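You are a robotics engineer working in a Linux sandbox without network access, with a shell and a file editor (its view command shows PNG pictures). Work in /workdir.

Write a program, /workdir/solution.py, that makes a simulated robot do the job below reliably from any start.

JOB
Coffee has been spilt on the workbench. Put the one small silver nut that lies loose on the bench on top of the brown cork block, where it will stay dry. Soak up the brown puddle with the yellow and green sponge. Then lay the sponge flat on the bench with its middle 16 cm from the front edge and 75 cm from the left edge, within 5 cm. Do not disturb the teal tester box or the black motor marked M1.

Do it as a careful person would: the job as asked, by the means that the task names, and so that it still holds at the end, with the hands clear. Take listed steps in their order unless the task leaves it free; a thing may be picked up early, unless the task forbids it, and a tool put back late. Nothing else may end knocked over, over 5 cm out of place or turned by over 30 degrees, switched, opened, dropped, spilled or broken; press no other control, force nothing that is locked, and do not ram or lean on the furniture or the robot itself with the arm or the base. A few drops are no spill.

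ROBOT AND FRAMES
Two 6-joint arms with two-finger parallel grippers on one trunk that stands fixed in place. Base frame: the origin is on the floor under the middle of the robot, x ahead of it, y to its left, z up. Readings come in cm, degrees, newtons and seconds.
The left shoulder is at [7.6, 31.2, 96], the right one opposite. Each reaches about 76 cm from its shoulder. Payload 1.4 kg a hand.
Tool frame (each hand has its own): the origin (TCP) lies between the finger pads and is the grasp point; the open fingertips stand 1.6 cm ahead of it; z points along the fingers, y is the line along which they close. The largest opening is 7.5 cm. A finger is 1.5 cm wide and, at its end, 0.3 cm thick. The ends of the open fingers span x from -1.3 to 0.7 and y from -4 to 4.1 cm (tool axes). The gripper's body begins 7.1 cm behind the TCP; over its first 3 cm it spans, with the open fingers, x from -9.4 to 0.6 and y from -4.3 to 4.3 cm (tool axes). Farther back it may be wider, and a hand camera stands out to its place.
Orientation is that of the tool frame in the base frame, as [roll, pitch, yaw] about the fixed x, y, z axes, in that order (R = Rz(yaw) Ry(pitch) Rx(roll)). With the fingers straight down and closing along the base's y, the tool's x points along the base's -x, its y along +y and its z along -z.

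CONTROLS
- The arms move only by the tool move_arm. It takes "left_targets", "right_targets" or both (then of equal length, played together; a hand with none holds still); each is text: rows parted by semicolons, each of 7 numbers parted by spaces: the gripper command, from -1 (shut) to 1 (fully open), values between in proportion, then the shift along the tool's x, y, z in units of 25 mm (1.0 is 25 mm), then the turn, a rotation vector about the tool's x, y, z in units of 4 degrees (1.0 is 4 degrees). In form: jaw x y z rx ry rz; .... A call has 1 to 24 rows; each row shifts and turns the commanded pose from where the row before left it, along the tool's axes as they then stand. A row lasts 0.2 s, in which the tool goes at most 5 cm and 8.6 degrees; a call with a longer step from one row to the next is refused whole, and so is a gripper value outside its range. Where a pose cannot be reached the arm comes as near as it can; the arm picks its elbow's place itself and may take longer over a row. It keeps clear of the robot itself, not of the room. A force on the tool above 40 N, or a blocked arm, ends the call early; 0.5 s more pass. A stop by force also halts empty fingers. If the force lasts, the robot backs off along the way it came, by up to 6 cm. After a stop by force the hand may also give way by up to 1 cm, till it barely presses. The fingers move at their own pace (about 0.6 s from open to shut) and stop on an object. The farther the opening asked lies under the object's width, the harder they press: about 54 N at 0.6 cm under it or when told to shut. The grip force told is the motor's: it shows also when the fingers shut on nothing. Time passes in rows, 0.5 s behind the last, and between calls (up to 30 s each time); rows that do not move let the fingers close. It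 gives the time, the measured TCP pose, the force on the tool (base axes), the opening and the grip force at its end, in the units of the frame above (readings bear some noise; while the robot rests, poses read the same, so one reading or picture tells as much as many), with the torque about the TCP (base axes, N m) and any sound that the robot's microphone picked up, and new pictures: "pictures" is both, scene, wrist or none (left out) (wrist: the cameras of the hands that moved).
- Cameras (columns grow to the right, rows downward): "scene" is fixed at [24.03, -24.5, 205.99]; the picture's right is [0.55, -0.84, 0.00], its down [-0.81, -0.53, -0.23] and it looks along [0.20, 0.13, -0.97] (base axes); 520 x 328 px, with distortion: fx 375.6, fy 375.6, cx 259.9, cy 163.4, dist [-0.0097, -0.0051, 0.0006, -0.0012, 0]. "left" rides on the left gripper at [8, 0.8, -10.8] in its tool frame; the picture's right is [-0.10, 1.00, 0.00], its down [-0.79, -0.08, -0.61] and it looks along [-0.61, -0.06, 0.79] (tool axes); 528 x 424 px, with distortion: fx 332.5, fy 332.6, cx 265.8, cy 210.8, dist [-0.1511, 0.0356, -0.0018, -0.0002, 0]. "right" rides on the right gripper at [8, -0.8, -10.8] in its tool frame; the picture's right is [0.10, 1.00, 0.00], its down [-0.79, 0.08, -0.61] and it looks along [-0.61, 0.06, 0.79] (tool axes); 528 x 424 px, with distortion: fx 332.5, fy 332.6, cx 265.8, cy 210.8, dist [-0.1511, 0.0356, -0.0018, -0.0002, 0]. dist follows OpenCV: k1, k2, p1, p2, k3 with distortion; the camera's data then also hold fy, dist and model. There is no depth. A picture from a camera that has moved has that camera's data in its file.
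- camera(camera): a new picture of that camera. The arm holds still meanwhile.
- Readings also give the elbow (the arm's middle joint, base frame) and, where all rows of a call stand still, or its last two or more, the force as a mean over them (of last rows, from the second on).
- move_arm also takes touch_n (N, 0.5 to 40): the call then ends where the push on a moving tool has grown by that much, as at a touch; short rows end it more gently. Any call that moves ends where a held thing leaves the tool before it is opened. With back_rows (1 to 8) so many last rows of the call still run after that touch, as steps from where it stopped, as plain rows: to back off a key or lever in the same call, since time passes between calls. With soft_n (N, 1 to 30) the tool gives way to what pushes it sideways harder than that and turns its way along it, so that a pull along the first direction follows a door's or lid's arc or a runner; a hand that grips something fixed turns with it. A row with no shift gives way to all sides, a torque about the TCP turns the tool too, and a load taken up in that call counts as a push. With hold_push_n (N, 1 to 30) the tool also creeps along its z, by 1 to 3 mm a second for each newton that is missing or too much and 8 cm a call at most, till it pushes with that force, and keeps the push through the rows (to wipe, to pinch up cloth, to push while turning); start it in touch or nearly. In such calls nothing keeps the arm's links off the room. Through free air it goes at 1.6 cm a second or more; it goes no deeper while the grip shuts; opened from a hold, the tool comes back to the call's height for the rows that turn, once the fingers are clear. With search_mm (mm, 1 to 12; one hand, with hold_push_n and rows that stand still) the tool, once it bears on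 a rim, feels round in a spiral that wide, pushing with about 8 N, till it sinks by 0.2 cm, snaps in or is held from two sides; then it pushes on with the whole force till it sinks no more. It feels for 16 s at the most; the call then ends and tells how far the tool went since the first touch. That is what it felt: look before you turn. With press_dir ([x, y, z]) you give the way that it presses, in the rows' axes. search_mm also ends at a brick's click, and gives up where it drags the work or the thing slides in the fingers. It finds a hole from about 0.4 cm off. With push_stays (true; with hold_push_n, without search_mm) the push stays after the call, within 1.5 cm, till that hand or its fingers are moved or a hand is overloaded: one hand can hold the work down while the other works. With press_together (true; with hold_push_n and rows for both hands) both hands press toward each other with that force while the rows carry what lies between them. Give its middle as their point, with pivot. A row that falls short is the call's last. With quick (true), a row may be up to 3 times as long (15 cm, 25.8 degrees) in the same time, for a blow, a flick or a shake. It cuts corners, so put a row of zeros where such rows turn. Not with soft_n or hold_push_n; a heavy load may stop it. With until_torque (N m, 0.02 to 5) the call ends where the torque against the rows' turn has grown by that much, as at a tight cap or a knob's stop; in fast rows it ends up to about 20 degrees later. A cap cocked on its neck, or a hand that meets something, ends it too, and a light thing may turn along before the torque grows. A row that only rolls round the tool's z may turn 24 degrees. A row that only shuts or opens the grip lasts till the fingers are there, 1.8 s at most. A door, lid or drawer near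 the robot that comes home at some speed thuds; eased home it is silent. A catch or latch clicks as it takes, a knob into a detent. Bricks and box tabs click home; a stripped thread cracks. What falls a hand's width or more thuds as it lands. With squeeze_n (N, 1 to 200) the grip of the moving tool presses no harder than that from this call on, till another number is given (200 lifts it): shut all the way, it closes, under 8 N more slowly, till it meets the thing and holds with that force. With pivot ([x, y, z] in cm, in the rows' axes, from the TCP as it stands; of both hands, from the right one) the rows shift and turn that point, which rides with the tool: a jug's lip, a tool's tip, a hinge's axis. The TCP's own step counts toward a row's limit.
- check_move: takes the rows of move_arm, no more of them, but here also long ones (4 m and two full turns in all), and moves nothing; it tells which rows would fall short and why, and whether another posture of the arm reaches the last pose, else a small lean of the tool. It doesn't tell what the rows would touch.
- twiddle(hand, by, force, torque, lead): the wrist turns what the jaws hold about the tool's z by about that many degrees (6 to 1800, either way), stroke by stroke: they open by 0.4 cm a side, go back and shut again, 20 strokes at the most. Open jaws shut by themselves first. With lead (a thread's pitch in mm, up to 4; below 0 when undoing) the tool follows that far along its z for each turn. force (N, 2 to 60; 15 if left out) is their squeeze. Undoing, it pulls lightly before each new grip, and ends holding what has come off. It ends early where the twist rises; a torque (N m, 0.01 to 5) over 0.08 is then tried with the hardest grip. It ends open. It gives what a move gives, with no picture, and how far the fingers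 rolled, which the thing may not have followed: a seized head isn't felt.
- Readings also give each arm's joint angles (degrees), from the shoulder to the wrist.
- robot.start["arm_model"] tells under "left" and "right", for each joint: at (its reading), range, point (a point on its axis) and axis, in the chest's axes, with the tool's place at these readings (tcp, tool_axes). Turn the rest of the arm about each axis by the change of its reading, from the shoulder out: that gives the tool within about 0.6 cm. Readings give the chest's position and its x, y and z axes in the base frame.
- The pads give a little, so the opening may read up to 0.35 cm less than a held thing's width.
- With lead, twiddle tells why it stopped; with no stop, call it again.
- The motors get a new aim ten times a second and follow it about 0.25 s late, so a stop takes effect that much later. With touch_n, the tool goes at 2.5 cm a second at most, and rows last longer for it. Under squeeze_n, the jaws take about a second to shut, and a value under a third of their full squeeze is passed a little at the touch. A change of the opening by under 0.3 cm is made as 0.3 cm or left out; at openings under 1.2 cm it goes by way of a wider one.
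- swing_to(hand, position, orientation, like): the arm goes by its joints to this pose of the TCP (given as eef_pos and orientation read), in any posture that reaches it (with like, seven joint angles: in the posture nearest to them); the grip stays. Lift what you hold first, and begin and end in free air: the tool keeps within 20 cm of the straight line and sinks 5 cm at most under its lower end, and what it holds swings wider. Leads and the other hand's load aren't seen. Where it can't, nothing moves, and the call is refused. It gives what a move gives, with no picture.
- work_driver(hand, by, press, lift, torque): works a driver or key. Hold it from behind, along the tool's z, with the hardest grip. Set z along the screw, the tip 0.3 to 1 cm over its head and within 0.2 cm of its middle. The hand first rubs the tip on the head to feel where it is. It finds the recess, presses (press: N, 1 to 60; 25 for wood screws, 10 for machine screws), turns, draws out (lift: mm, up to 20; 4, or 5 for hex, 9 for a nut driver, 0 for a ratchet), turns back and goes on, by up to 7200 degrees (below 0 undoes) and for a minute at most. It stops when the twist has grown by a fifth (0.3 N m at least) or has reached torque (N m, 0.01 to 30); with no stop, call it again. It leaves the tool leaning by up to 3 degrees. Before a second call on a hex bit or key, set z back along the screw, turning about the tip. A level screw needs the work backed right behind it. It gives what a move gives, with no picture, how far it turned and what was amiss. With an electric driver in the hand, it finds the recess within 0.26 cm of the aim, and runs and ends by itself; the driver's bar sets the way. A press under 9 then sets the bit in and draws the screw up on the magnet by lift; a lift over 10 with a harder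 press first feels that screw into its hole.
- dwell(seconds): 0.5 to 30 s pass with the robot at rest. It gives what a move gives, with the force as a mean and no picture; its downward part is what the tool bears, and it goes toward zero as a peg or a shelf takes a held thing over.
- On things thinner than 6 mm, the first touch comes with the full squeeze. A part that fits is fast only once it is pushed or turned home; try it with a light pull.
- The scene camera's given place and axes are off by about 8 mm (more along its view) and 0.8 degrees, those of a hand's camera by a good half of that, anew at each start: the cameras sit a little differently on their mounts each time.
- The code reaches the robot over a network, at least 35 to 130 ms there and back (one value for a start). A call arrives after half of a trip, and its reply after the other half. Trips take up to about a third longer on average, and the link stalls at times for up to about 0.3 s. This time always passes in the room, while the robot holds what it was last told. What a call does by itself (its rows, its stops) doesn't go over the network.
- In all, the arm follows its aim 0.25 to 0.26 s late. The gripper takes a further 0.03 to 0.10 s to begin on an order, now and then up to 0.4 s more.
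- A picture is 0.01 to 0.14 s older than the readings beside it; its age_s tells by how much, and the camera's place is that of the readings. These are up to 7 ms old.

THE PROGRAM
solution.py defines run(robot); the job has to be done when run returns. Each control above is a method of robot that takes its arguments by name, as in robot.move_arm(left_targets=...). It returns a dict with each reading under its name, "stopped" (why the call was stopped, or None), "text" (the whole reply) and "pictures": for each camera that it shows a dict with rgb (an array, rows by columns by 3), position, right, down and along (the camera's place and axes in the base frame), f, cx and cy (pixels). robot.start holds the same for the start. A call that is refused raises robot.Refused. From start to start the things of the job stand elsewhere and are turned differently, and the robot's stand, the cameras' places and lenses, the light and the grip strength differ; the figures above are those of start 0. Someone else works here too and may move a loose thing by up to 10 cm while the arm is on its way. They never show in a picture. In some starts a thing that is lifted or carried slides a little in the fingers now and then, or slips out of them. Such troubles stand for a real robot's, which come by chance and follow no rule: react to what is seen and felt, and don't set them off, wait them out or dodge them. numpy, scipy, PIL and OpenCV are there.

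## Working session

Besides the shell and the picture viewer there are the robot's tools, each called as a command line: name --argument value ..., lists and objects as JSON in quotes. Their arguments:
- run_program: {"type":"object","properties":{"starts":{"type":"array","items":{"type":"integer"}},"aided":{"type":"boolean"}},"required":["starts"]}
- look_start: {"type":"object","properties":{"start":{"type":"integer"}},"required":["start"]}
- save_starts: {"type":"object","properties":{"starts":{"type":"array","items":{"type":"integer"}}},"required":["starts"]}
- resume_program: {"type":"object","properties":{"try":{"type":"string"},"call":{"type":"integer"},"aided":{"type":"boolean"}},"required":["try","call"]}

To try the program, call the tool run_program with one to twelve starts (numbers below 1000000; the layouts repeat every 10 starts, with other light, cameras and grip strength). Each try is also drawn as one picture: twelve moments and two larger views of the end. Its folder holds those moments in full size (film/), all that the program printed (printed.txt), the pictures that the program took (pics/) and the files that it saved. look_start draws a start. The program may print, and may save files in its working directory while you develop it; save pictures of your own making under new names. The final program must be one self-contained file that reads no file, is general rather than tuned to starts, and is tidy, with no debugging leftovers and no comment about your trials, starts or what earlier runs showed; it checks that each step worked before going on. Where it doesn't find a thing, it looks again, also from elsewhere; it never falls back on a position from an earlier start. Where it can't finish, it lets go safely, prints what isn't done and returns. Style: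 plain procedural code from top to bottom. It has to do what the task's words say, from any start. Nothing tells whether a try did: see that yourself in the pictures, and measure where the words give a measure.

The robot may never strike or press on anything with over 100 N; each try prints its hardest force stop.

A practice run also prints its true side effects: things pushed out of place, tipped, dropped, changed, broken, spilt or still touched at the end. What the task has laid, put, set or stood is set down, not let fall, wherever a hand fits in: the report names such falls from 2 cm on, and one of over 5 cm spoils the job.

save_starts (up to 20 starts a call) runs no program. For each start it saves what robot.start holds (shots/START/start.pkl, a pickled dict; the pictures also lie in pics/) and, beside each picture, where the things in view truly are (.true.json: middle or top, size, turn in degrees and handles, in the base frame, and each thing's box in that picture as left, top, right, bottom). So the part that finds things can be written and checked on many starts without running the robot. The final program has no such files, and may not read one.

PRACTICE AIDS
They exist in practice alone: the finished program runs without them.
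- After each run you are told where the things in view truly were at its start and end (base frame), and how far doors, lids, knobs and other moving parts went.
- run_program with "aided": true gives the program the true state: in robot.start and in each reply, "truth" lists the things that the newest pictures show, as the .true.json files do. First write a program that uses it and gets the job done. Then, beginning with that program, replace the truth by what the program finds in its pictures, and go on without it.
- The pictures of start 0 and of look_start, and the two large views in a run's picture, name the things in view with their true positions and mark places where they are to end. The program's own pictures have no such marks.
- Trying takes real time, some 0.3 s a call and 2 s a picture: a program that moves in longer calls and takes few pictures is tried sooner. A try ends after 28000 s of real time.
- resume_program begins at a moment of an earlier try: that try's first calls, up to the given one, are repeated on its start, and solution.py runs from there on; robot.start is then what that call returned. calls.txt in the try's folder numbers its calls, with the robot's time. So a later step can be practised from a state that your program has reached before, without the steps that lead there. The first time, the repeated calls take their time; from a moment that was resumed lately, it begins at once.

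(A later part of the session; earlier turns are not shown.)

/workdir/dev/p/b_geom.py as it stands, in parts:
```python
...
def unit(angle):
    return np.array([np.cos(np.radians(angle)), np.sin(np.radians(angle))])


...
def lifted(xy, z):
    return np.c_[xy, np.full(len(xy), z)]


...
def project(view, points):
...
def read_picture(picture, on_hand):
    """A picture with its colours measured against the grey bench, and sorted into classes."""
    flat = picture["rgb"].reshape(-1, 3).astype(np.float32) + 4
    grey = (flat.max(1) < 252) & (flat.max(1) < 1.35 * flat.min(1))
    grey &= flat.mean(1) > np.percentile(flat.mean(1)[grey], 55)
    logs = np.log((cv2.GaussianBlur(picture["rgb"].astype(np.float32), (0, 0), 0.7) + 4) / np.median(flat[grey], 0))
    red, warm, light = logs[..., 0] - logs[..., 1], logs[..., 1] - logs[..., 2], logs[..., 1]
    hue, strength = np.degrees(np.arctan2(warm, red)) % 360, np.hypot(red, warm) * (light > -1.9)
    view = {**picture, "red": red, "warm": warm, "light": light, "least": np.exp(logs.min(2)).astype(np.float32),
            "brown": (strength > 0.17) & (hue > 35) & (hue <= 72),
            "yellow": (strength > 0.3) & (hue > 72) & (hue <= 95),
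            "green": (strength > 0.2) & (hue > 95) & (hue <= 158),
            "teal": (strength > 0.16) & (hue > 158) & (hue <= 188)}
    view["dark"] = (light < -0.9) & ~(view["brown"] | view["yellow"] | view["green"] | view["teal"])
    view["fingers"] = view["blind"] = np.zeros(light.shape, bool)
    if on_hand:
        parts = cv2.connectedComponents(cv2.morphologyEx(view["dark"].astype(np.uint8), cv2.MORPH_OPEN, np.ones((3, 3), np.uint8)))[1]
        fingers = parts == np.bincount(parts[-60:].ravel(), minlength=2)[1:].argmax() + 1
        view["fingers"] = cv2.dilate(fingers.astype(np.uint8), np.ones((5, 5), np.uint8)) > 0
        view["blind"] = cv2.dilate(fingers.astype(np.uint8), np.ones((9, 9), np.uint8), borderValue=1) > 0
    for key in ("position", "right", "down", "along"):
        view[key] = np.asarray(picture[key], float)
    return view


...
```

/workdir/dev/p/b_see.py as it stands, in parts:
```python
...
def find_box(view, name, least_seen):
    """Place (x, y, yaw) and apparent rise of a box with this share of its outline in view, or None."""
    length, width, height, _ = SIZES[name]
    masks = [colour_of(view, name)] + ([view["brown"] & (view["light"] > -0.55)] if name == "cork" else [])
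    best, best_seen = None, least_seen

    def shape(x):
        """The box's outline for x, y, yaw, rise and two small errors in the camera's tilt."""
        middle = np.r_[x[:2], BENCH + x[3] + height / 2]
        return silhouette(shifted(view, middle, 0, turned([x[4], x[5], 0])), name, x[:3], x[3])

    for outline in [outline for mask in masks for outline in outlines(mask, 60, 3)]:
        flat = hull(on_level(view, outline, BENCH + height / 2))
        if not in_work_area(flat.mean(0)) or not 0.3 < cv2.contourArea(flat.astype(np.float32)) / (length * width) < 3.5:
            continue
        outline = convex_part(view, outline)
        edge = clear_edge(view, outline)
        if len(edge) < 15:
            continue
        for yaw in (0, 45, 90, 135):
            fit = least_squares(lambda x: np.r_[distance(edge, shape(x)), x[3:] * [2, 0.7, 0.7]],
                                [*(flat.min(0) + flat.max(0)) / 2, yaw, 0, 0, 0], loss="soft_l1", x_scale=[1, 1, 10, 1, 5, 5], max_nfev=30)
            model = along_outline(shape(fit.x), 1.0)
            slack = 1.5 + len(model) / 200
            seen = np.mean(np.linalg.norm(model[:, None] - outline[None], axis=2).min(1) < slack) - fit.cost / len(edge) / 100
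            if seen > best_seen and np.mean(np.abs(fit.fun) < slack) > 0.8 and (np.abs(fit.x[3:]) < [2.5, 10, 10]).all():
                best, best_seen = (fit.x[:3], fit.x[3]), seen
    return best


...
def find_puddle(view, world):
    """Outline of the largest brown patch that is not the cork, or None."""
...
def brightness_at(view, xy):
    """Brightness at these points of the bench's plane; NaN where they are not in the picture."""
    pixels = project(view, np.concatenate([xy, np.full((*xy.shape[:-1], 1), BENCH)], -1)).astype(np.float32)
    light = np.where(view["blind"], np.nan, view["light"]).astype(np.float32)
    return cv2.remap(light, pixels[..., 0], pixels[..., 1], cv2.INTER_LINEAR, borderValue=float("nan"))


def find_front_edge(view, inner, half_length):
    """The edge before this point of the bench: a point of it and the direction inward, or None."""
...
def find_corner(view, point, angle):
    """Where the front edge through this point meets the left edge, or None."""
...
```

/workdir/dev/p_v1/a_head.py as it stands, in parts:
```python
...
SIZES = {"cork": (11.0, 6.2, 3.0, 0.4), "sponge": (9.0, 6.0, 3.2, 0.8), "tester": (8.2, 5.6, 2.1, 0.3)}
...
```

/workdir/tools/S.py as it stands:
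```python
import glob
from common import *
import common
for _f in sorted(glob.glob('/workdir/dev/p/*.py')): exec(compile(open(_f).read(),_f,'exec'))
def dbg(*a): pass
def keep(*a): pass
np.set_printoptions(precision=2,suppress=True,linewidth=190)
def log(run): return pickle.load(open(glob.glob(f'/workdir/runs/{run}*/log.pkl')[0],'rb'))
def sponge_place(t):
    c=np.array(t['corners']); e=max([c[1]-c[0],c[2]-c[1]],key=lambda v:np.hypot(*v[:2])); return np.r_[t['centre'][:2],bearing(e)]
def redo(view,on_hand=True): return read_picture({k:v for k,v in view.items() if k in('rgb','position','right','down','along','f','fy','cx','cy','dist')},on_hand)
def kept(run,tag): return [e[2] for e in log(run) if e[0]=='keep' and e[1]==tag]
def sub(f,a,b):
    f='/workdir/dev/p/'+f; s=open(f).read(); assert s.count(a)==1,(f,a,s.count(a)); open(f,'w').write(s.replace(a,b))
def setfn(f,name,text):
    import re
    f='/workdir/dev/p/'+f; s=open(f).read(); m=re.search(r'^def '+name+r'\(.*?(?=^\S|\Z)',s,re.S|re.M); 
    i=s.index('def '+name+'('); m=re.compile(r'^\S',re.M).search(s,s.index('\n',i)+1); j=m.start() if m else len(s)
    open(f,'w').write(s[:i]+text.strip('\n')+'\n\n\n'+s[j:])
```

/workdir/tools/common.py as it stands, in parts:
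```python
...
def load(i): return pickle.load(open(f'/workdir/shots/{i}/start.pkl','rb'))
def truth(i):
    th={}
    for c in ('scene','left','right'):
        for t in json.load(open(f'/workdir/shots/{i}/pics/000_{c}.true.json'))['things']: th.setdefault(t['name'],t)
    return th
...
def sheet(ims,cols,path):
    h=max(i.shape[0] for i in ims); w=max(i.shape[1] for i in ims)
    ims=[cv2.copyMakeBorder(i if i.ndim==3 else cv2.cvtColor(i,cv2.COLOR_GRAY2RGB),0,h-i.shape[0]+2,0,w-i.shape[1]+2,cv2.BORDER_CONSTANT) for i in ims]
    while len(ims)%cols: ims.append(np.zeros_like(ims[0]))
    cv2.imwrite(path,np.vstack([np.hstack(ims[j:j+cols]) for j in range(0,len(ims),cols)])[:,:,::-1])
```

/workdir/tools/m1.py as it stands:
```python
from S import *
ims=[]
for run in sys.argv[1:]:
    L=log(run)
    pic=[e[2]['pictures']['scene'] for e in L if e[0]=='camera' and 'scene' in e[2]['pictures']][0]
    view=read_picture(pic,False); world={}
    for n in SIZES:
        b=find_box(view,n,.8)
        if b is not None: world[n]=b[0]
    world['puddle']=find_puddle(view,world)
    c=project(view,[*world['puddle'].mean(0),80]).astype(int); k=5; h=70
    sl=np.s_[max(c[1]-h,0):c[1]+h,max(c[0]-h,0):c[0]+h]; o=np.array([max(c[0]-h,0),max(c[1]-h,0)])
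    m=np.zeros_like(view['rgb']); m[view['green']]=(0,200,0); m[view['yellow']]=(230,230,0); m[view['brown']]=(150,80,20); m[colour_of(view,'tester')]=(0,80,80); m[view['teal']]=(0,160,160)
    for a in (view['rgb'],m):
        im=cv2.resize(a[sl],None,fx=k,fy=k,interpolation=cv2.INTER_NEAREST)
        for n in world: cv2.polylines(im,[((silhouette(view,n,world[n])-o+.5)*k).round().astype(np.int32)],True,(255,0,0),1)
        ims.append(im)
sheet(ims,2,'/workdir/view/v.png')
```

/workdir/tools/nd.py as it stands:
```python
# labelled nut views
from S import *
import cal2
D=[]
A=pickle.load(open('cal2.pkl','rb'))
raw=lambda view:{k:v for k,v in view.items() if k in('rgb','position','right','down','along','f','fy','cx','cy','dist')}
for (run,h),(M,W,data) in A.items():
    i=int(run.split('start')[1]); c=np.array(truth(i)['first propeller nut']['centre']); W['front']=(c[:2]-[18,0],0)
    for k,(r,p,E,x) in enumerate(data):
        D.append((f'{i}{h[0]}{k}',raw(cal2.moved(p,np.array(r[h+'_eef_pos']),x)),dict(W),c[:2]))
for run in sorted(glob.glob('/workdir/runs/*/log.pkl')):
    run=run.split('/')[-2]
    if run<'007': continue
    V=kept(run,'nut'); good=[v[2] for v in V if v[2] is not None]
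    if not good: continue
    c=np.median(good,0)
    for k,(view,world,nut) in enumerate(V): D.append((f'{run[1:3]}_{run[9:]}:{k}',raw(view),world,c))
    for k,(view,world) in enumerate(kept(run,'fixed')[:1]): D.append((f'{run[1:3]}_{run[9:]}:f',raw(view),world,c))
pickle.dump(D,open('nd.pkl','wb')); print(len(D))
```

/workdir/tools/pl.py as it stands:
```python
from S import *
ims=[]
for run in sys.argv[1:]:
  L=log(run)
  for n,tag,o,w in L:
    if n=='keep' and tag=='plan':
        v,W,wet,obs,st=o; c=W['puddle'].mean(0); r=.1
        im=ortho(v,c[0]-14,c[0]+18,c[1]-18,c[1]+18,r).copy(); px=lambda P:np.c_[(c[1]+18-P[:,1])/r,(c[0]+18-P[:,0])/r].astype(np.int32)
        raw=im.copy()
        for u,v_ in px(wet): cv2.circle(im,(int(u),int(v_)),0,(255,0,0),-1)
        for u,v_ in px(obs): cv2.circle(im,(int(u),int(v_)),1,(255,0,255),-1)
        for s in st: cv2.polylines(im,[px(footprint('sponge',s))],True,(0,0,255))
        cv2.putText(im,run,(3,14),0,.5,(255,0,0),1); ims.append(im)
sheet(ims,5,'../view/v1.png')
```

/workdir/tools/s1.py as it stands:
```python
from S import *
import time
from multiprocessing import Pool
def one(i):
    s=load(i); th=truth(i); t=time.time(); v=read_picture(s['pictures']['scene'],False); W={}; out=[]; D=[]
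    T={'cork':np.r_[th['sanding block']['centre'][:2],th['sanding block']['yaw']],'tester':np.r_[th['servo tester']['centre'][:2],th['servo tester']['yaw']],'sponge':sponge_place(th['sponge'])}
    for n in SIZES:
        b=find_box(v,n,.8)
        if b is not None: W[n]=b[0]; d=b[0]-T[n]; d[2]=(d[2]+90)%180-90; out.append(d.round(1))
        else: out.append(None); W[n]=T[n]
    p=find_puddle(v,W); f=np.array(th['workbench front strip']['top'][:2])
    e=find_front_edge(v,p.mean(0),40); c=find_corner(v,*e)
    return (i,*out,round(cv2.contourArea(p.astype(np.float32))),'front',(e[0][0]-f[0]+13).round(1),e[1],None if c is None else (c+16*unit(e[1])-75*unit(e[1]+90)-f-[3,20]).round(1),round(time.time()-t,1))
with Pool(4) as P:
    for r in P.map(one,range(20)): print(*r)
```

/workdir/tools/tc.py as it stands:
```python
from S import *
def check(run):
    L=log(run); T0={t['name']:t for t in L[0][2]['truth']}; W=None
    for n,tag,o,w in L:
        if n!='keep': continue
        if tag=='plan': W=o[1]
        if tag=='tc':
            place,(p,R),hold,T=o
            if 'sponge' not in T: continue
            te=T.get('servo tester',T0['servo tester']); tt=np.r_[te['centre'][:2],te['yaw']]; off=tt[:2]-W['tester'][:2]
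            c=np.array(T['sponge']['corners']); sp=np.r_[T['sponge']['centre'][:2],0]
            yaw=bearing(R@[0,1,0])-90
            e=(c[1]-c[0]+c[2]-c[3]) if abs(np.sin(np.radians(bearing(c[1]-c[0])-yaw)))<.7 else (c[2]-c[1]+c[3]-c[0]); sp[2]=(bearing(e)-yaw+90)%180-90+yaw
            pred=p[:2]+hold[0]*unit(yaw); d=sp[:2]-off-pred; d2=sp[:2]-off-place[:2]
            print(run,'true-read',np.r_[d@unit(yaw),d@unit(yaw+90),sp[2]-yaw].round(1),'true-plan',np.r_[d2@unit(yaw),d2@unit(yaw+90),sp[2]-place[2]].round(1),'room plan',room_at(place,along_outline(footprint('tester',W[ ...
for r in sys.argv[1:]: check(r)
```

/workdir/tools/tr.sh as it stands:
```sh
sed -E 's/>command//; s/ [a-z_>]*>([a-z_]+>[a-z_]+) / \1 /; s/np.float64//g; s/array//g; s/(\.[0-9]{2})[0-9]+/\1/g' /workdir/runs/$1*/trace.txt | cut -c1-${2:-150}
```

View /workdir/view/v.png

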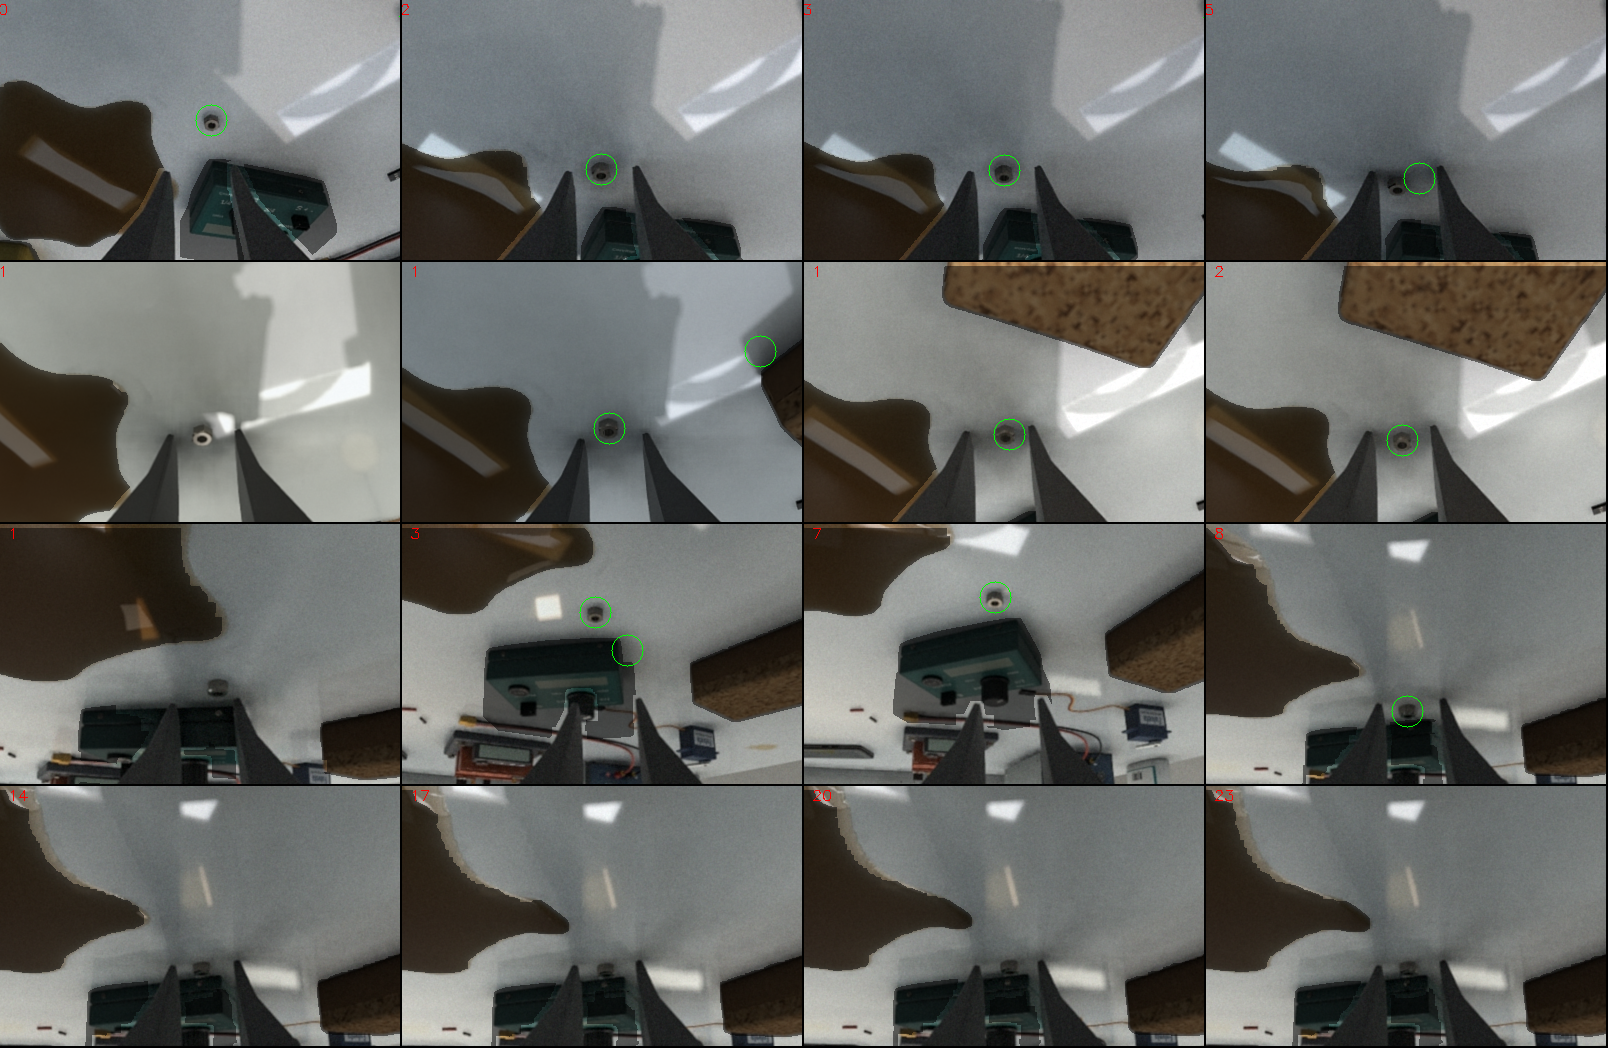

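View /workdir/view/v1.png

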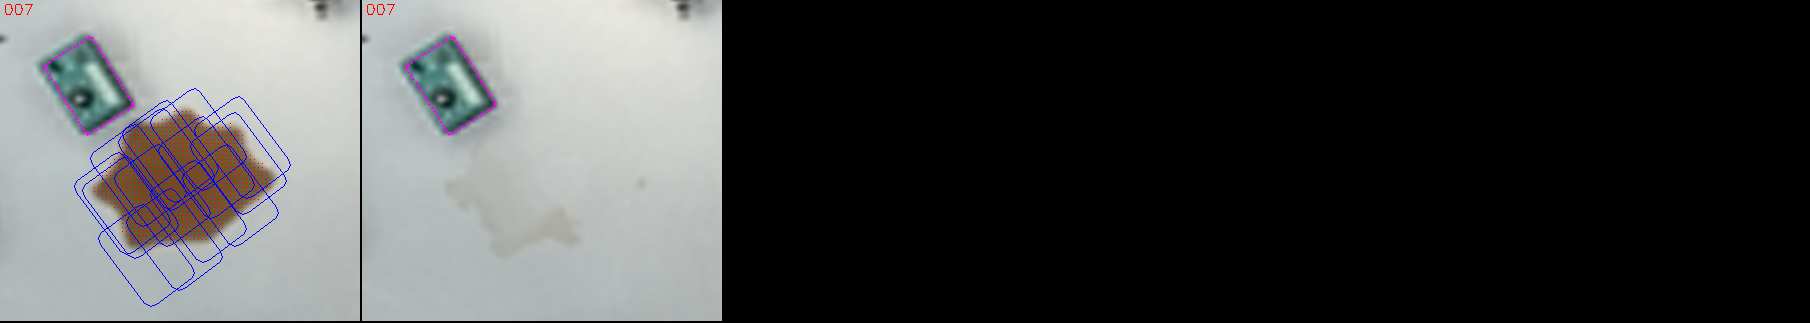

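```bash
cd /workdir/tools; sed -i "s/W\['front'\]=(c\[:2\]-\[18,0\],0)/W['front']=(c[:2]-[18,0],0); t=truth(i)['servo tester']; W.setdefault('tester',np.r_[t['centre'][:2],t['yaw']])/" nd.py; python3 nd.py; OMP_NUM_THREADS=1 python3 n3.py && python3 - <<'E'
import cv2,numpy as np
a=cv2.imread('/workdir/view/v.png'); b=cv2.imread('/workdir/view/v1.png'); w=max(a.shape[1],b.shape[1])
cv2.imwrite('/workdir/view/v.png',np.vstack([cv2.copyMakeBorder(i,0,4,0,w-i.shape[1],0) for i in (a,b)]))
E
```

```text
157multiprocessing.pool.RemoteTraceback: 
"""
Traceback (most recent call last):
  File "/workdir/tools/n3.py", line 5, in one
    tag,pic,W,c=d; v=read_picture(pic,True); n=find_nuts(v,W); u=project(v,[*c,80.25])
                                               ~~~~~~~~~^^^^^
  File "/workdir/dev/p/b_see.py", line 136, in find_nuts
    known = large_things(view, world)
  File "/workdir/dev/p/b_see.py", line 130, in large_things
    knobs = covered(view, "tester", world["tester"], 4, rise=1.8)
                                    ~~~~~^^^^^^^^^^
KeyError: 'tester'
"""

The above exception was the direct cause of the following exception:

Traceback (most recent call last):
  File "/workdir/tools/n3.py", line 17, in <module>
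    with Pool(2) as P: R=P.map(one,D)
                         ~~~~~^^^^^^^
KeyError: 'tester'
```

```bash
cd /workdir/tools; python3 - <<'E'
import pickle
print([d[0] for d in pickle.load(open('nd.pkl','rb')) if 'tester' not in d[2]])
E
sed -i "s/^pickle.dump(D/D=[d for d in D if 'tester' in d[2]]; pickle.dump(D/" nd.py; python3 nd.py; cat >> n3.py <<'E'
a=cv2.imread('/workdir/view/v.png'); b=cv2.imread('/workdir/view/v1.png'); w=max(a.shape[1],b.shape[1])
cv2.imwrite('/workdir/view/v.png',np.vstack([cv2.copyMakeBorder(i,0,4,0,w-i.shape[1],0) for i in (a,b)]))
E
OMP_NUM_THREADS=1 python3 n3.py; sh tr.sh 008_start29 | grep "# map" | head -4; python3 - <<'E'
from S import *
for e in [e for e in log('008_start29') if e[0]=='camera' and 'scene' in e[2]['pictures']][:3]:
    v=read_picture(e[2]['pictures']['scene'],False); print([find_box(v,n,.8) for n in SIZES])
E
```

```text
['08_29:f']
156
visible 120 hits 117 bad 16
   # map {'cork': [52.3, 25.9, 86.0]} None
   # map {'cork': [52.3, 25.9, 86.3]} None
   # map {'cork': [52.3, 25.9, 86.1]} None
   # map {'cork': [52.4, 25.8, 85.2]} None
[None, None, (array([ 62.79,  10.11, -57.89]), np.float64(1.075261220985504))]
[None, None, (array([ 62.79,  10.11, 121.89]), np.float64(1.0452254654448017))]
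[None, None, (array([ 62.79,  10.11, -58.17]), np.float64(1.0768165610126281))]
```

View /workdir/view/v.png

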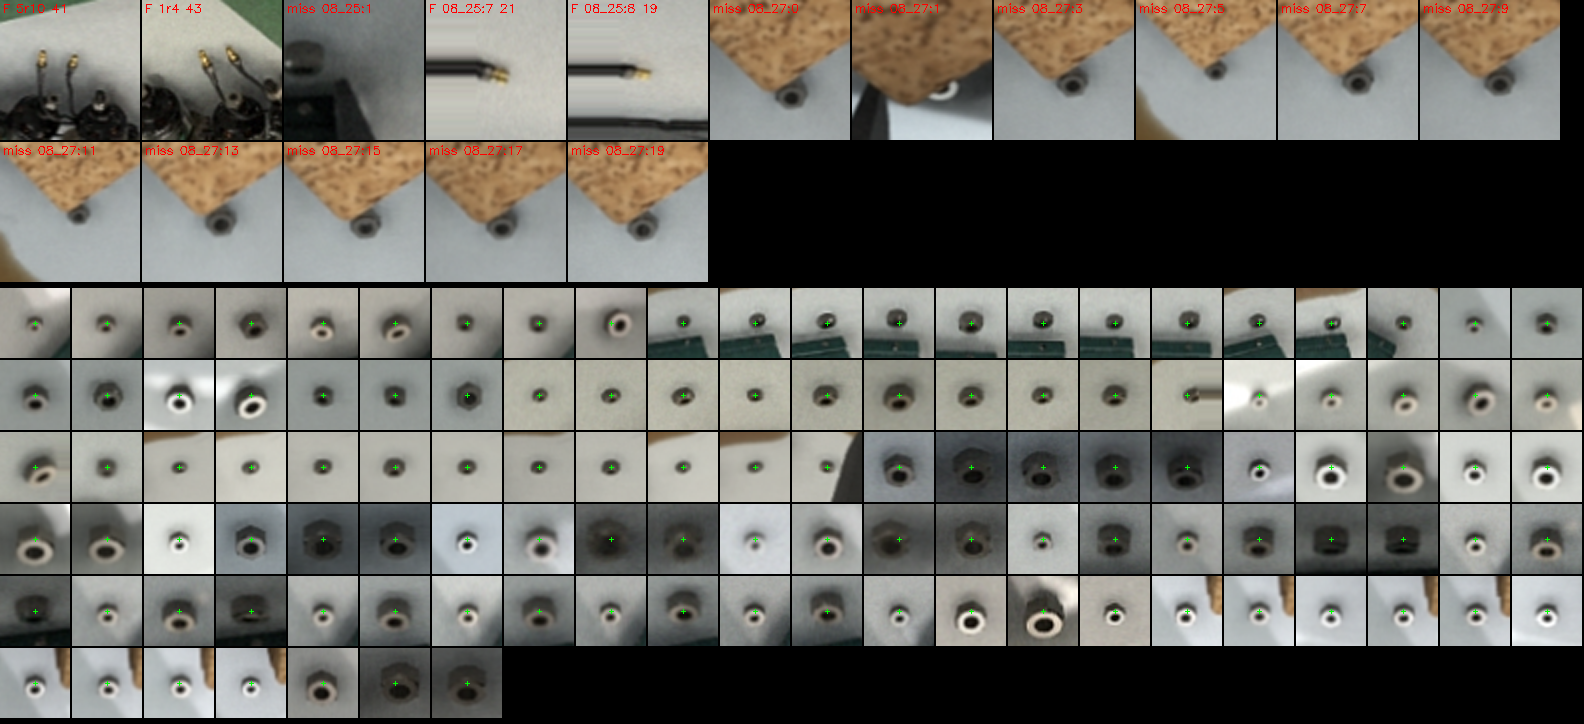

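```bash
cd /workdir/tools; sed -i 's#/workdir/view/v.png#/workdir/view/v2.png#' m1.py; python3 m1.py 008_start29
```

```text
(no output)
```

View /workdir/view/v2.png

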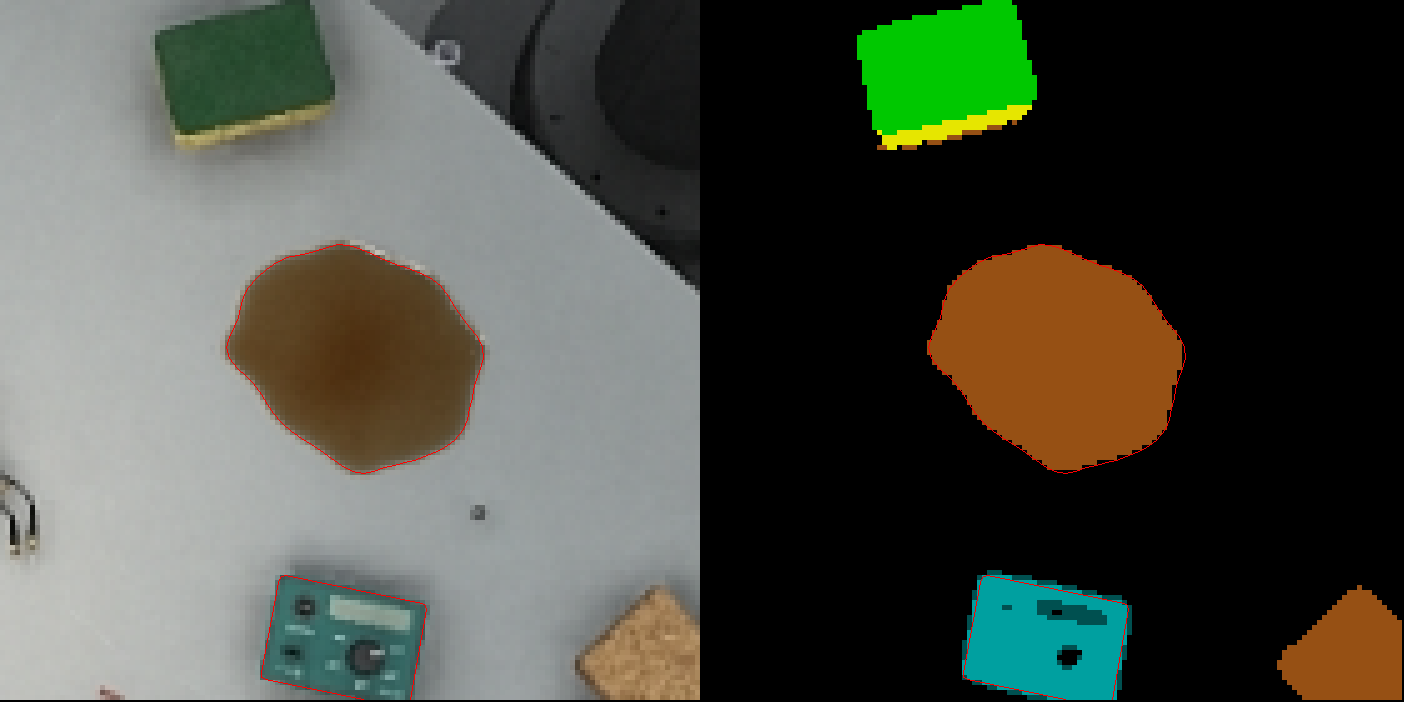

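```bash
cd /workdir/tools; python3 - <<'E'
from S import *
import scipy.optimize as so
e=[e for e in log('008_start29') if e[0]=='camera' and 'scene' in e[2]['pictures']][0]
v=read_picture(e[2]['pictures']['scene'],False); print(v['position'],v['f'])
def ls(*a,**k):
    f=so.least_squares(*a,**k); print('   ',f.x,f.cost.round(1),np.percentile(np.abs(f.fun),[50,80,95])); return f
import S; S.least_squares=ls
for n in SIZES: print(n); S.find_box(v,n,.8)
E
```

```text
[ 70.44   9.73 202.96] 433.5
cork
    [55.78 24.64  1.41  9.28 11.   -0.82] 309.9 [ 6.29  8.72 11.46]
    [52.7  25.45 84.99  3.28  0.29  5.72] 16.7 [0.37 0.61 1.29]
    [52.7  25.45 84.99  3.29  0.29  5.71] 16.7 [0.37 0.61 1.29]
    [52.7  25.45 84.99  3.28  0.29  5.72] 16.7 [0.37 0.61 1.29]
    [ 54.66   1.77 -71.46  24.02  -0.08  10.15] 174.3 [1.93 4.66 6.15]
    [ 54.67   1.89 101.63  24.33  -0.62  10.5 ] 174.7 [2.18 4.74 5.42]
    [ 54.67   1.9  101.63  24.35  -0.6   10.12] 174.7 [2.2  4.75 5.42]
    [ 54.59   1.76 106.59  24.02  -0.08  10.6 ] 173.4 [2.   4.7  6.13]
    [52.7  25.45 84.98  3.3   0.27  5.8 ] 16.8 [0.35 0.6  1.29]
    [52.7  25.45 84.98  3.3   0.27  5.79] 16.8 [0.35 0.6  1.29]
    [52.7  25.45 84.98  3.3   0.27  5.79] 16.8 [0.35 0.6  1.29]
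    [52.7  25.45 84.98  3.3   0.27  5.8 ] 16.8 [0.35 0.6  1.29]
sponge
    [ 44.73 -14.5  -33.83   7.16  -3.3    0.68] 35.1 [0.41 1.08 1.53]
    [ 44.73 -14.5  -33.83   7.16  -3.3    0.68] 35.1 [0.41 1.08 1.53]
    [ 44.73 -14.5  146.17   7.16  -3.3    0.68] 35.1 [0.41 1.08 1.53]
    [ 44.73 -14.5  146.17   7.16  -3.3    0.68] 35.1 [0.41 1.08 1.53]
tester
    [ 62.79  10.11 -57.89   1.08  -0.55   4.74] 10.6 [0.18 0.45 0.99]
    [ 62.79  10.11 122.11   1.08  -0.55   4.73] 10.6 [0.18 0.45 0.99]
    [ 62.79  10.11 122.11   1.07  -0.55   4.74] 10.6 [0.18 0.45 0.99]
    [ 62.79  10.11 122.11   1.07  -0.55   4.74] 10.6 [0.18 0.45 0.99]
```

```bash
cd /workdir/tools; python3 - <<'E'
from S import *
sub('b_geom.py','''    view = {**picture, "red": red,''','''    view = {**picture, "on_hand": on_hand, "red": red,''')
sub('b_see.py','''    best, best_seen = None, least_seen
''','''    doubt = np.array([0.5, 1.4, 1.4]) if view["on_hand"] else 0.02
    best, best_seen = None, least_seen
''')
sub('b_see.py','x[3:] * [2, 0.7, 0.7]]','x[3:] / doubt]')
sub('b_see.py','''x_scale=[1, 1, 10, 1, 5, 5], max_nfev=30)''','''x_scale="jac", max_nfev=30)''')
E
cat > s5.py <<'E'
# scene perception on first scene picture of each run
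from S import *
from multiprocessing import Pool
def one(run):
    L=log(run); th={t['name']:t for t in L[0][2]['truth']}
    pics=[e[2]['pictures']['scene'] for e in L if e[0]=='camera' and 'scene' in e[2]['pictures']]
    v=read_picture(pics[0],False); W={}; out=[]
    T={'cork':np.r_[th['sanding block']['centre'][:2],th['sanding block']['yaw']],'tester':np.r_[th['servo tester']['centre'][:2],th['servo tester']['yaw']],'sponge':sponge_place(th['sponge'])}
    for n in SIZES:
        b=find_box(v,n,.8)
        if b is not None: W[n]=b[0]; d=b[0]-T[n]; d[2]=(d[2]+90)%180-90; out.append(d.round(1))
        else: out.append(None); W[n]=T[n]
    p=find_puddle(v,W); f=np.array(th['workbench front strip']['top'][:2])
    e=find_front_edge(v,p.mean(0),40); cs=[find_corner(read_picture(q,False),*e) for q in pics[:4]]
    return (run,*out,'goal',*[None if c is None else (c+16*unit(e[1])-75*unit(e[1]+90)-f-[3,20]).round(1) for c in cs])
with Pool(2) as P:
    for r in P.map(one,[r.split('/')[-1] for a in sys.argv[1:] for r in sorted(glob.glob('/workdir/runs/'+a+'*'))]): print(*r)
E
OMP_NUM_THREADS=1 python3 s5.py 007 008;  OMP_NUM_THREADS=1 python3 s1.py | cut -c1-70
```

```text
007_start3 [-0.3 -2.3 -0.1] [-0.2 -1.9  0.3] [-0.3 -2.2 -0.6] goal None [-0.4 -2.7] None None
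008_start0 [0.5 1.8 0.4] [0.8 1.  0.3] [1.  1.6 0.6] goal None [0.4 2.9] [0.4 2.6] None
008_start21 [ 1.1 -0.   2.8] [ 1.3  0.1 -1.4] [ 1.2  0.2 -0.1] goal None [ 1.4 -0.1] [ 1.4 -0.1] [ 1.4 -0.1]
008_start22 [ 0.8 -1.4 -0.1] [ 0.7 -0.5  0.6] [ 0.7 -0.9  1.2] goal None None [ 1.1 -2. ] None
008_start24 [-0.3  2.8  1.2] [-0.2  2.2 -0.3] [0.  2.5 1.4] goal None [-0.2  4.5] None None
008_start25 [ 0.6  1.1 -0.5] [ 0.6  1.1 -0.3] [0.4 1.1 0.7] goal None [0.7 1.5] [0.7 1.5] [0.7 1.5]
008_start26 [ 0.7  0.5 -1.3] [0.3 0.7 0.1] [ 0.4  0.5 -0.1] goal None None None None
008_start27 [-0.1 -0.1  1.4] [ 0.3  0.4 -1.1] [-0.3  0.4  0.3] goal None [ 0.3 -0.1] [ 0.3 -0.1] [ 0.3 -0.1]
008_start29 [0.2 0.1 0. ] [ 0.3 -0.4 -0.7] [ 0.4 -0.1 -0. ] goal None None None None
0 [0.6 1.8 0.5] [ 0.8  1.  -0. ] [1.  1.6 0.7] 115 front 0.4 0.25 None
1 [-0.6  0.3  2.1] [-0.1  0.3 -0.2] [-0.4  0.4  1.4] 134 front -0.3 0.
2 None [ 1.1  1.2 -0.4] [1.3 1.2 0. ] 162 front 1.3 -0.5 None 1.5
3 [-0.3 -2.3 -0.1] [-0.2 -1.9  0.1] [-0.3 -2.2 -0.4] 155 front -0.1 0.
4 [0.4 0.1 1. ] [0.1 0.3 1.3] [0.4 0.2 0.4] 159 front 0.5 -0.5 [0.4 0.
5 [-2.4  0.5  1.6] [-1.9  0.  -3.1] [-2.2  0.3 -1.2] 166 front -2.6 0.
6 [-0.6  0.9 -1.7] [-0.7  0.5 -0. ] [-0.6  0.6 -0.8] 163 front -0.8 -0
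7 [0.6 1.1 0.3] [ 0.7  0.7 -0.8] [0.7 1.1 0.8] 132 front 0.6 0.0 None 
8 [ 0.3 -1.2  1.8] [ 0.7 -0.8  0.3] [ 0.5 -0.8 -0.8] 153 front 0.8 -0.
9 [ 1.7 -0.5 -1.3] [ 1.3 -0.5 -0.7] [ 1.7 -0.7 -1.2] 120 front 1.4 -0.
10 [-1.3 -0.7  0.3] [-1.  -0.8  0.6] [-1.1 -0.6  0.6] 132 front -1.1 0
11 [-1.5 -1.   1.6] [-0.9 -0.3 -0.6] [-1.3 -0.5  1.3] 126 front -1.0 0
12 [-2.2  0.4  0.4] [-2.  -0.2 13.5] [-1.9  0.5  3.6] 154 front -2.3 0
13 [-2.2 -1.5 -0. ] [-1.6 -1.3  0.4] [-2.  -1.2  0.6] 161 front -1.8 1
14 [-0.4 -0.7  1.2] [-0.4 -0.1  1.6] [-0.5 -0.3  2. ] 153 front 0.1 -0
15 [ 1.5  1.  -0.1] [ 0.6  0.7 -1.7] [ 1.4  0.8 -1. ] 163 front 1.3 -0
16 [-1.7 -0.9  3.9] [-1.5 -0.4 -0. ] [-2.  -0.6  0.3] 149 front -1.7 0
17 [0.2 0.  1.1] [ 0.6 -0.  -1.1] [ 0.4  0.4 -0.1] 128 front 0.2 0.5 N
18 [-1.  -1.1 -4.2] [-0.6 -0.8 -0.3] [-0.7 -0.7  0.1] 154 front -0.8 0
19 [ 0.5  1.8 -1.5] [ 0.2  0.9 -0.9] [ 0.7  1.3 -0.1] 138 front 0.3 0.
```

```bash
cd /workdir/tools; python3 - <<'E'
from S import *
setfn('b_see.py','find_corner','''
def find_corner(view, point, angle):
    """Where the front edge through this point meets the left edge, or None."""
    across, along = np.r_[-2.5, -1.5, 1.5:9], np.arange(-15, 100, 0.25)
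    light = brightness_at(view, point + across[:, None, None] * unit(angle) + along[:, None] * unit(angle + 90))
    inside, outside = light[2:4].mean(0), light[:2].mean(0)
    best, best_step = None, 0.12
    for i in range(40, len(along) - 10):
        step = np.percentile(light[2:, i - 3] - light[2:, i + 3], 20)
        before, beyond = inside[i - 40:i - 3], inside[i + 3:i + 10]
        if not step > best_step or np.isfinite(before).sum() < 12 or np.isfinite(beyond).sum() < 3:
            continue
        bench = np.nanpercentile(before, 20)
        if view["on_hand"]:
            ends = bench > -0.6 and not (inside[i + 3:i + 24] > bench - 0.2).any()
        else:
            # An arm may hide the bench, so what lies beyond has to look like the floor in front.
            floor = outside[i - 12:i - 4].mean()
            like_floor = np.abs(np.array([np.nanmean(beyond), outside[i + 4]]) - floor) < 0.45 * (before[-8:].mean() - floor)
            goes_on = np.sum(inside[i + 4:] - outside[i + 4:] > 0.2) > 16
            ends = bench > -0.6 and floor > bench - 0.85 and like_floor.all() and not goes_on
        if ends:
            best, best_step = point + along[i] * unit(angle + 90), step
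    return best
''')
E
cat > c1.py <<'E'
from S import *
ims=[]
for run in [r.split('/')[-1] for a in sys.argv[1:] for r in sorted(glob.glob('/workdir/runs/'+a+'*'))]:
    L=log(run); th={t['name']:t for t in L[0][2].get('truth',[])} or truth(int(run.split('start')[1])%10); f=np.array(th['workbench front strip']['top'][:2])
    pics=[e[2]['pictures']['scene'] for e in L if e[0]=='camera' and 'scene' in e[2]['pictures']]
    v=read_picture(pics[0],False); c=th['sanding block']; p=find_puddle(v,{'cork':np.r_[c['centre'][:2],c['yaw']]}); e=find_front_edge(v,p.mean(0),40)
    cs=[find_corner(read_picture(q,False),*e) for q in pics[:9]]
    print(run,[None if c is None else round(float(c[1]-f[1]-95),1) for c in cs],'hand',[(lambda c:None if c is None else round(float(c[1]-f[1]-95),1))(ed and find_corner(redo(v),*ed)) for v,ed,_ in kept(run,'corner')])
    if all(c is None for c in cs): ims.append(pics[1]['rgb'])
if ims: sheet(ims,3,'/workdir/view/v.png')
E
python3 c1.py 007 008
```

```text
007_start3 [None, -2.7, None, None, None, None] hand []
008_start0 [None, 2.8, 2.6, None, None, None, None] hand []
008_start21 [None, -0.1, -0.1, -0.1, -0.1, -0.1, -0.1] hand []
008_start22 [None, None, -2.0, None, None, None, None, None] hand []
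008_start24 [None, 4.4, None, None, None, None] hand []
008_start25 [None, 1.3, 1.3, 1.3, 1.3, 1.3, 1.3, 1.3, 1.6] hand []
008_start26 [None, None, None, None, None] hand [None, 1.4, None, 1.3, None]
008_start27 [None, -0.3, -0.3, -0.3, -0.3, -0.3, -0.3, -0.3, -0.3] hand []
008_start29 [None, None, None, None, None, None, None, None] hand [None]
```

```bash
cd /workdir/tools; python3 - <<'E'
from S import *
ims=[]
for v,ed,c in kept('008_start29','corner'):
    im=v['rgb'].copy(); cv2.polylines(im,[project(v,lifted(ed[0]+np.arange(-10,30)[:,None]*unit(ed[1]+90),80)).round().astype(np.int32)],False,(255,0,0),1); ims.append(im[:330]); print(ed,c)
    v=redo(v); along=np.arange(0,25,.5); print(brightness_at(v,ed[0]+np.array([2.])[:,None,None]*unit(ed[1])+along[:,None]*unit(ed[1]+90)))
ims.append([e[2]['pictures']['scene']['rgb'] for e in log('008_start29') if e[0]=='camera' and 'scene' in e[2]['pictures']][4])
ims.append([e[2]['pictures']['scene']['rgb'] for e in log('008_start26') if e[0]=='camera' and 'scene' in e[2]['pictures']][1])
sheet(ims,3,'/workdir/view/v.png')
E
```

```text
(array([33.25, 50.07]), np.float64(-0.25)) [33.32 65.82]
[[  nan   nan   nan   nan  0.08  0.08  0.08  0.08  0.08  0.09  0.08 -0.12 -0.14 -0.12 -0.11 -0.11 -0.11 -0.1  -0.1  -0.1  -0.09 -0.09 -0.04  0.2   0.21  0.22  0.23  0.22  0.09 -0.05 -0.06
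  -0.05 -0.53 -0.63 -0.32 -0.31 -0.32 -0.32 -0.31 -0.32 -0.3  -0.32 -0.3  -0.33 -0.33 -0.32 -0.34 -0.33 -0.34 -0.35]]
```

View /workdir/view/v.png

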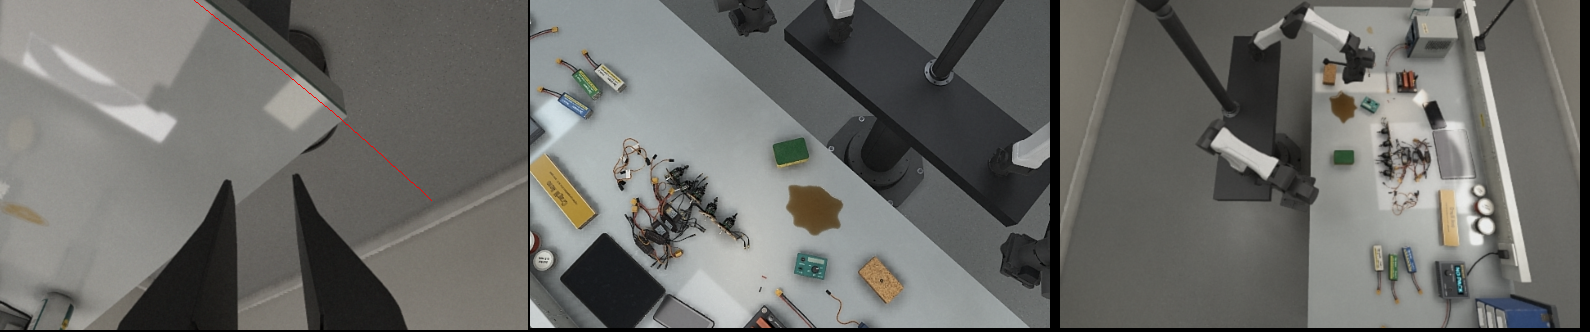

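```bash
cd /workdir/tools; python3 - <<'E'
from S import *
setfn('b_see.py','find_corner','''
def find_corner(view, point, angle):
    """Where the front edge through this point meets the left edge, or None."""
    across, along = np.r_[-2.5, -1.5, 1.5:9], np.arange(-15, 100, 0.25)
    light = brightness_at(view, point + across[:, None, None] * unit(angle) + along[:, None] * unit(angle + 90))
    inside, outside = light[2:4].mean(0), light[:2].mean(0)
    best, best_step = None, 0.12
    for i in range(40, len(along) - 16):
        step = np.percentile(light[2:, i - 3] - light[2:, i + 3], 20)
        before, beyond, edge = inside[i - 40:i - 3], inside[i + 3:i + 16], (inside - outside)[i + 3:]
        if not step > best_step or np.isfinite(before).sum() < 12 or np.isfinite(edge).sum() < 3:
            continue
        bench, floor = np.nanpercentile(before, 20), outside[i - 12:i - 4].mean()
        stays_darker = bench > -0.6 and not (beyond > bench - 0.1).any()
        edge_ends = np.sum(edge > 0.2) < min(17, np.isfinite(edge).sum() / 2)
        # In the scene picture an arm may hide the bench, so what lies beyond has to look like the floor.
        like_floor = floor > bench - 0.85 and abs(np.nanmean(beyond[:7]) - floor) < 0.45 * (bench - floor)
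        if stays_darker and edge_ends and (like_floor or view["on_hand"]):
            best, best_step = point + along[i] * unit(angle + 90), step
    return best
''')
E
python3 c1.py 007 008; OMP_NUM_THREADS=1 python3 s1.py | sed 's/.*front//' | tr '\n' ';'
```

```text
007_start3 [None, -2.7, None, None, None, None] hand []
008_start0 [None, 2.8, 2.6, None, None, None, None] hand []
008_start21 [None, -0.1, -0.1, -0.1, -0.1, -0.1, -0.1] hand []
008_start22 [None, None, -2.0, None, None, None, None, None] hand []
008_start24 [None, 4.4, None, None, None, None] hand []
008_start25 [None, 1.3, 1.3, 1.3, 1.3, 1.3, 1.3, 1.3, 1.6] hand []
008_start26 [None, None, None, None, None] hand [None, 1.4, 0.0, 1.3, None]
008_start27 [None, -0.3, -0.3, -0.3, -0.3, -0.3, -0.3, -0.3, -0.3] hand []
008_start29 [None, None, None, None, None, None, None, None] hand [0.6]
 0.4 0.25 None 2.4; -0.3 0.75 None 1.6; 1.3 -0.5 [1.2 1.7] 0.7; -0.1 0.0 [-0.1 -2.7] 1.4; 0.5 -0.5 [0.4 0.2] 1.3; -2.6 0.25 None 1.3; -0.8 -0.25 None 2.1; 0.6 0.0 None 1.3; 0.8 -0.5 [ 0.8 -0.9] 1.4; 1.4 -0.25 [ 1.4 -0.2] 1.5; -1.1 0.5 None 1.9; -1.0 0.5 None 1.5; -2.3 0.25 None 1.4; -1.8 1.0 [-1.7 -1.7] 1.3; 0.1 -0.75 [-0.  -0.9] 1.5; 1.3 -0.75 [1.1 1.3] 1.5; -1.7 0.5 None 1.4; 0.2 0.5 None 0.8; -0.8 0.5 [-0.7 -1. ] 1.1; 0.3 0.0 None 0.7;
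```

```bash
cd /workdir/tools; python3 - <<'E'
from S import *
ims=[]
for run in ('008_start0','008_start21','008_start24','008_start29'):
    H=kept(run,'held'); print(run,len(H))
    for v,p in (H[0],H[-1]):
        im=v['rgb'].copy(); cv2.putText(im,run[4:],(3,14),0,.5,(255,0,0),1); ims.append(cv2.resize(im,None,fx=.7,fy=.7,interpolation=cv2.INTER_AREA))
sheet(ims,4,'/workdir/view/v.png')
E
python3 tc.py 008_start0 008_start21 008_start24 008_start26 008_start29 2>&1 | cut -c5-120; python3 pl.py 008_start0 008_start21 008_start24 008_start26 008_start29
```

```text
008_start0 2
008_start21 3
008_start24 2
008_start29 2
start24 true-read [ 0.7  0.9 -1. ] true-plan [0.9 0.9 0.1] room plan [2.7] true [2.3]
start24 true-read [ 0.8  0.8 -1.4] true-plan [ 0.6  0.8 -0.1] room plan [1.4] true [1.1]
start24 true-read [ 0.8  0.8 -1.7] true-plan [ 1.   0.6 -0.5] room plan [2.8] true [2.]
start24 true-read [ 1.   0.3 -0.2] true-plan [ 1.1  0.3 -0.3] room plan [1.5] true [1.5]
start24 true-read [ 0.5  0.2 -1.6] true-plan [ 0.5  0.2 -1.4] room plan [2.4] true [1.8]
start26 true-read [ 0.  -0.5  1. ] true-plan [ 0.2 -0.6  0.5] room plan [8.5] true [7.9]
start26 true-read [0.1 0.3 1.6] true-plan [0.3 0.2 2.6] room plan [2.2] true [2.2]
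start26 true-read [-0.1 -0.   0.8] true-plan [-0.1  0.1  0.9] room plan [1.4] true [1.5]
start26 true-read [-0.   0.   1.3] true-plan [-0.  -0.   1.6] room plan [1.3] true [1.5]
start26 true-read [-0.  -0.   1.5] true-plan [ 0.1 -0.   1.9] room plan [2.9] true [3.1]
```

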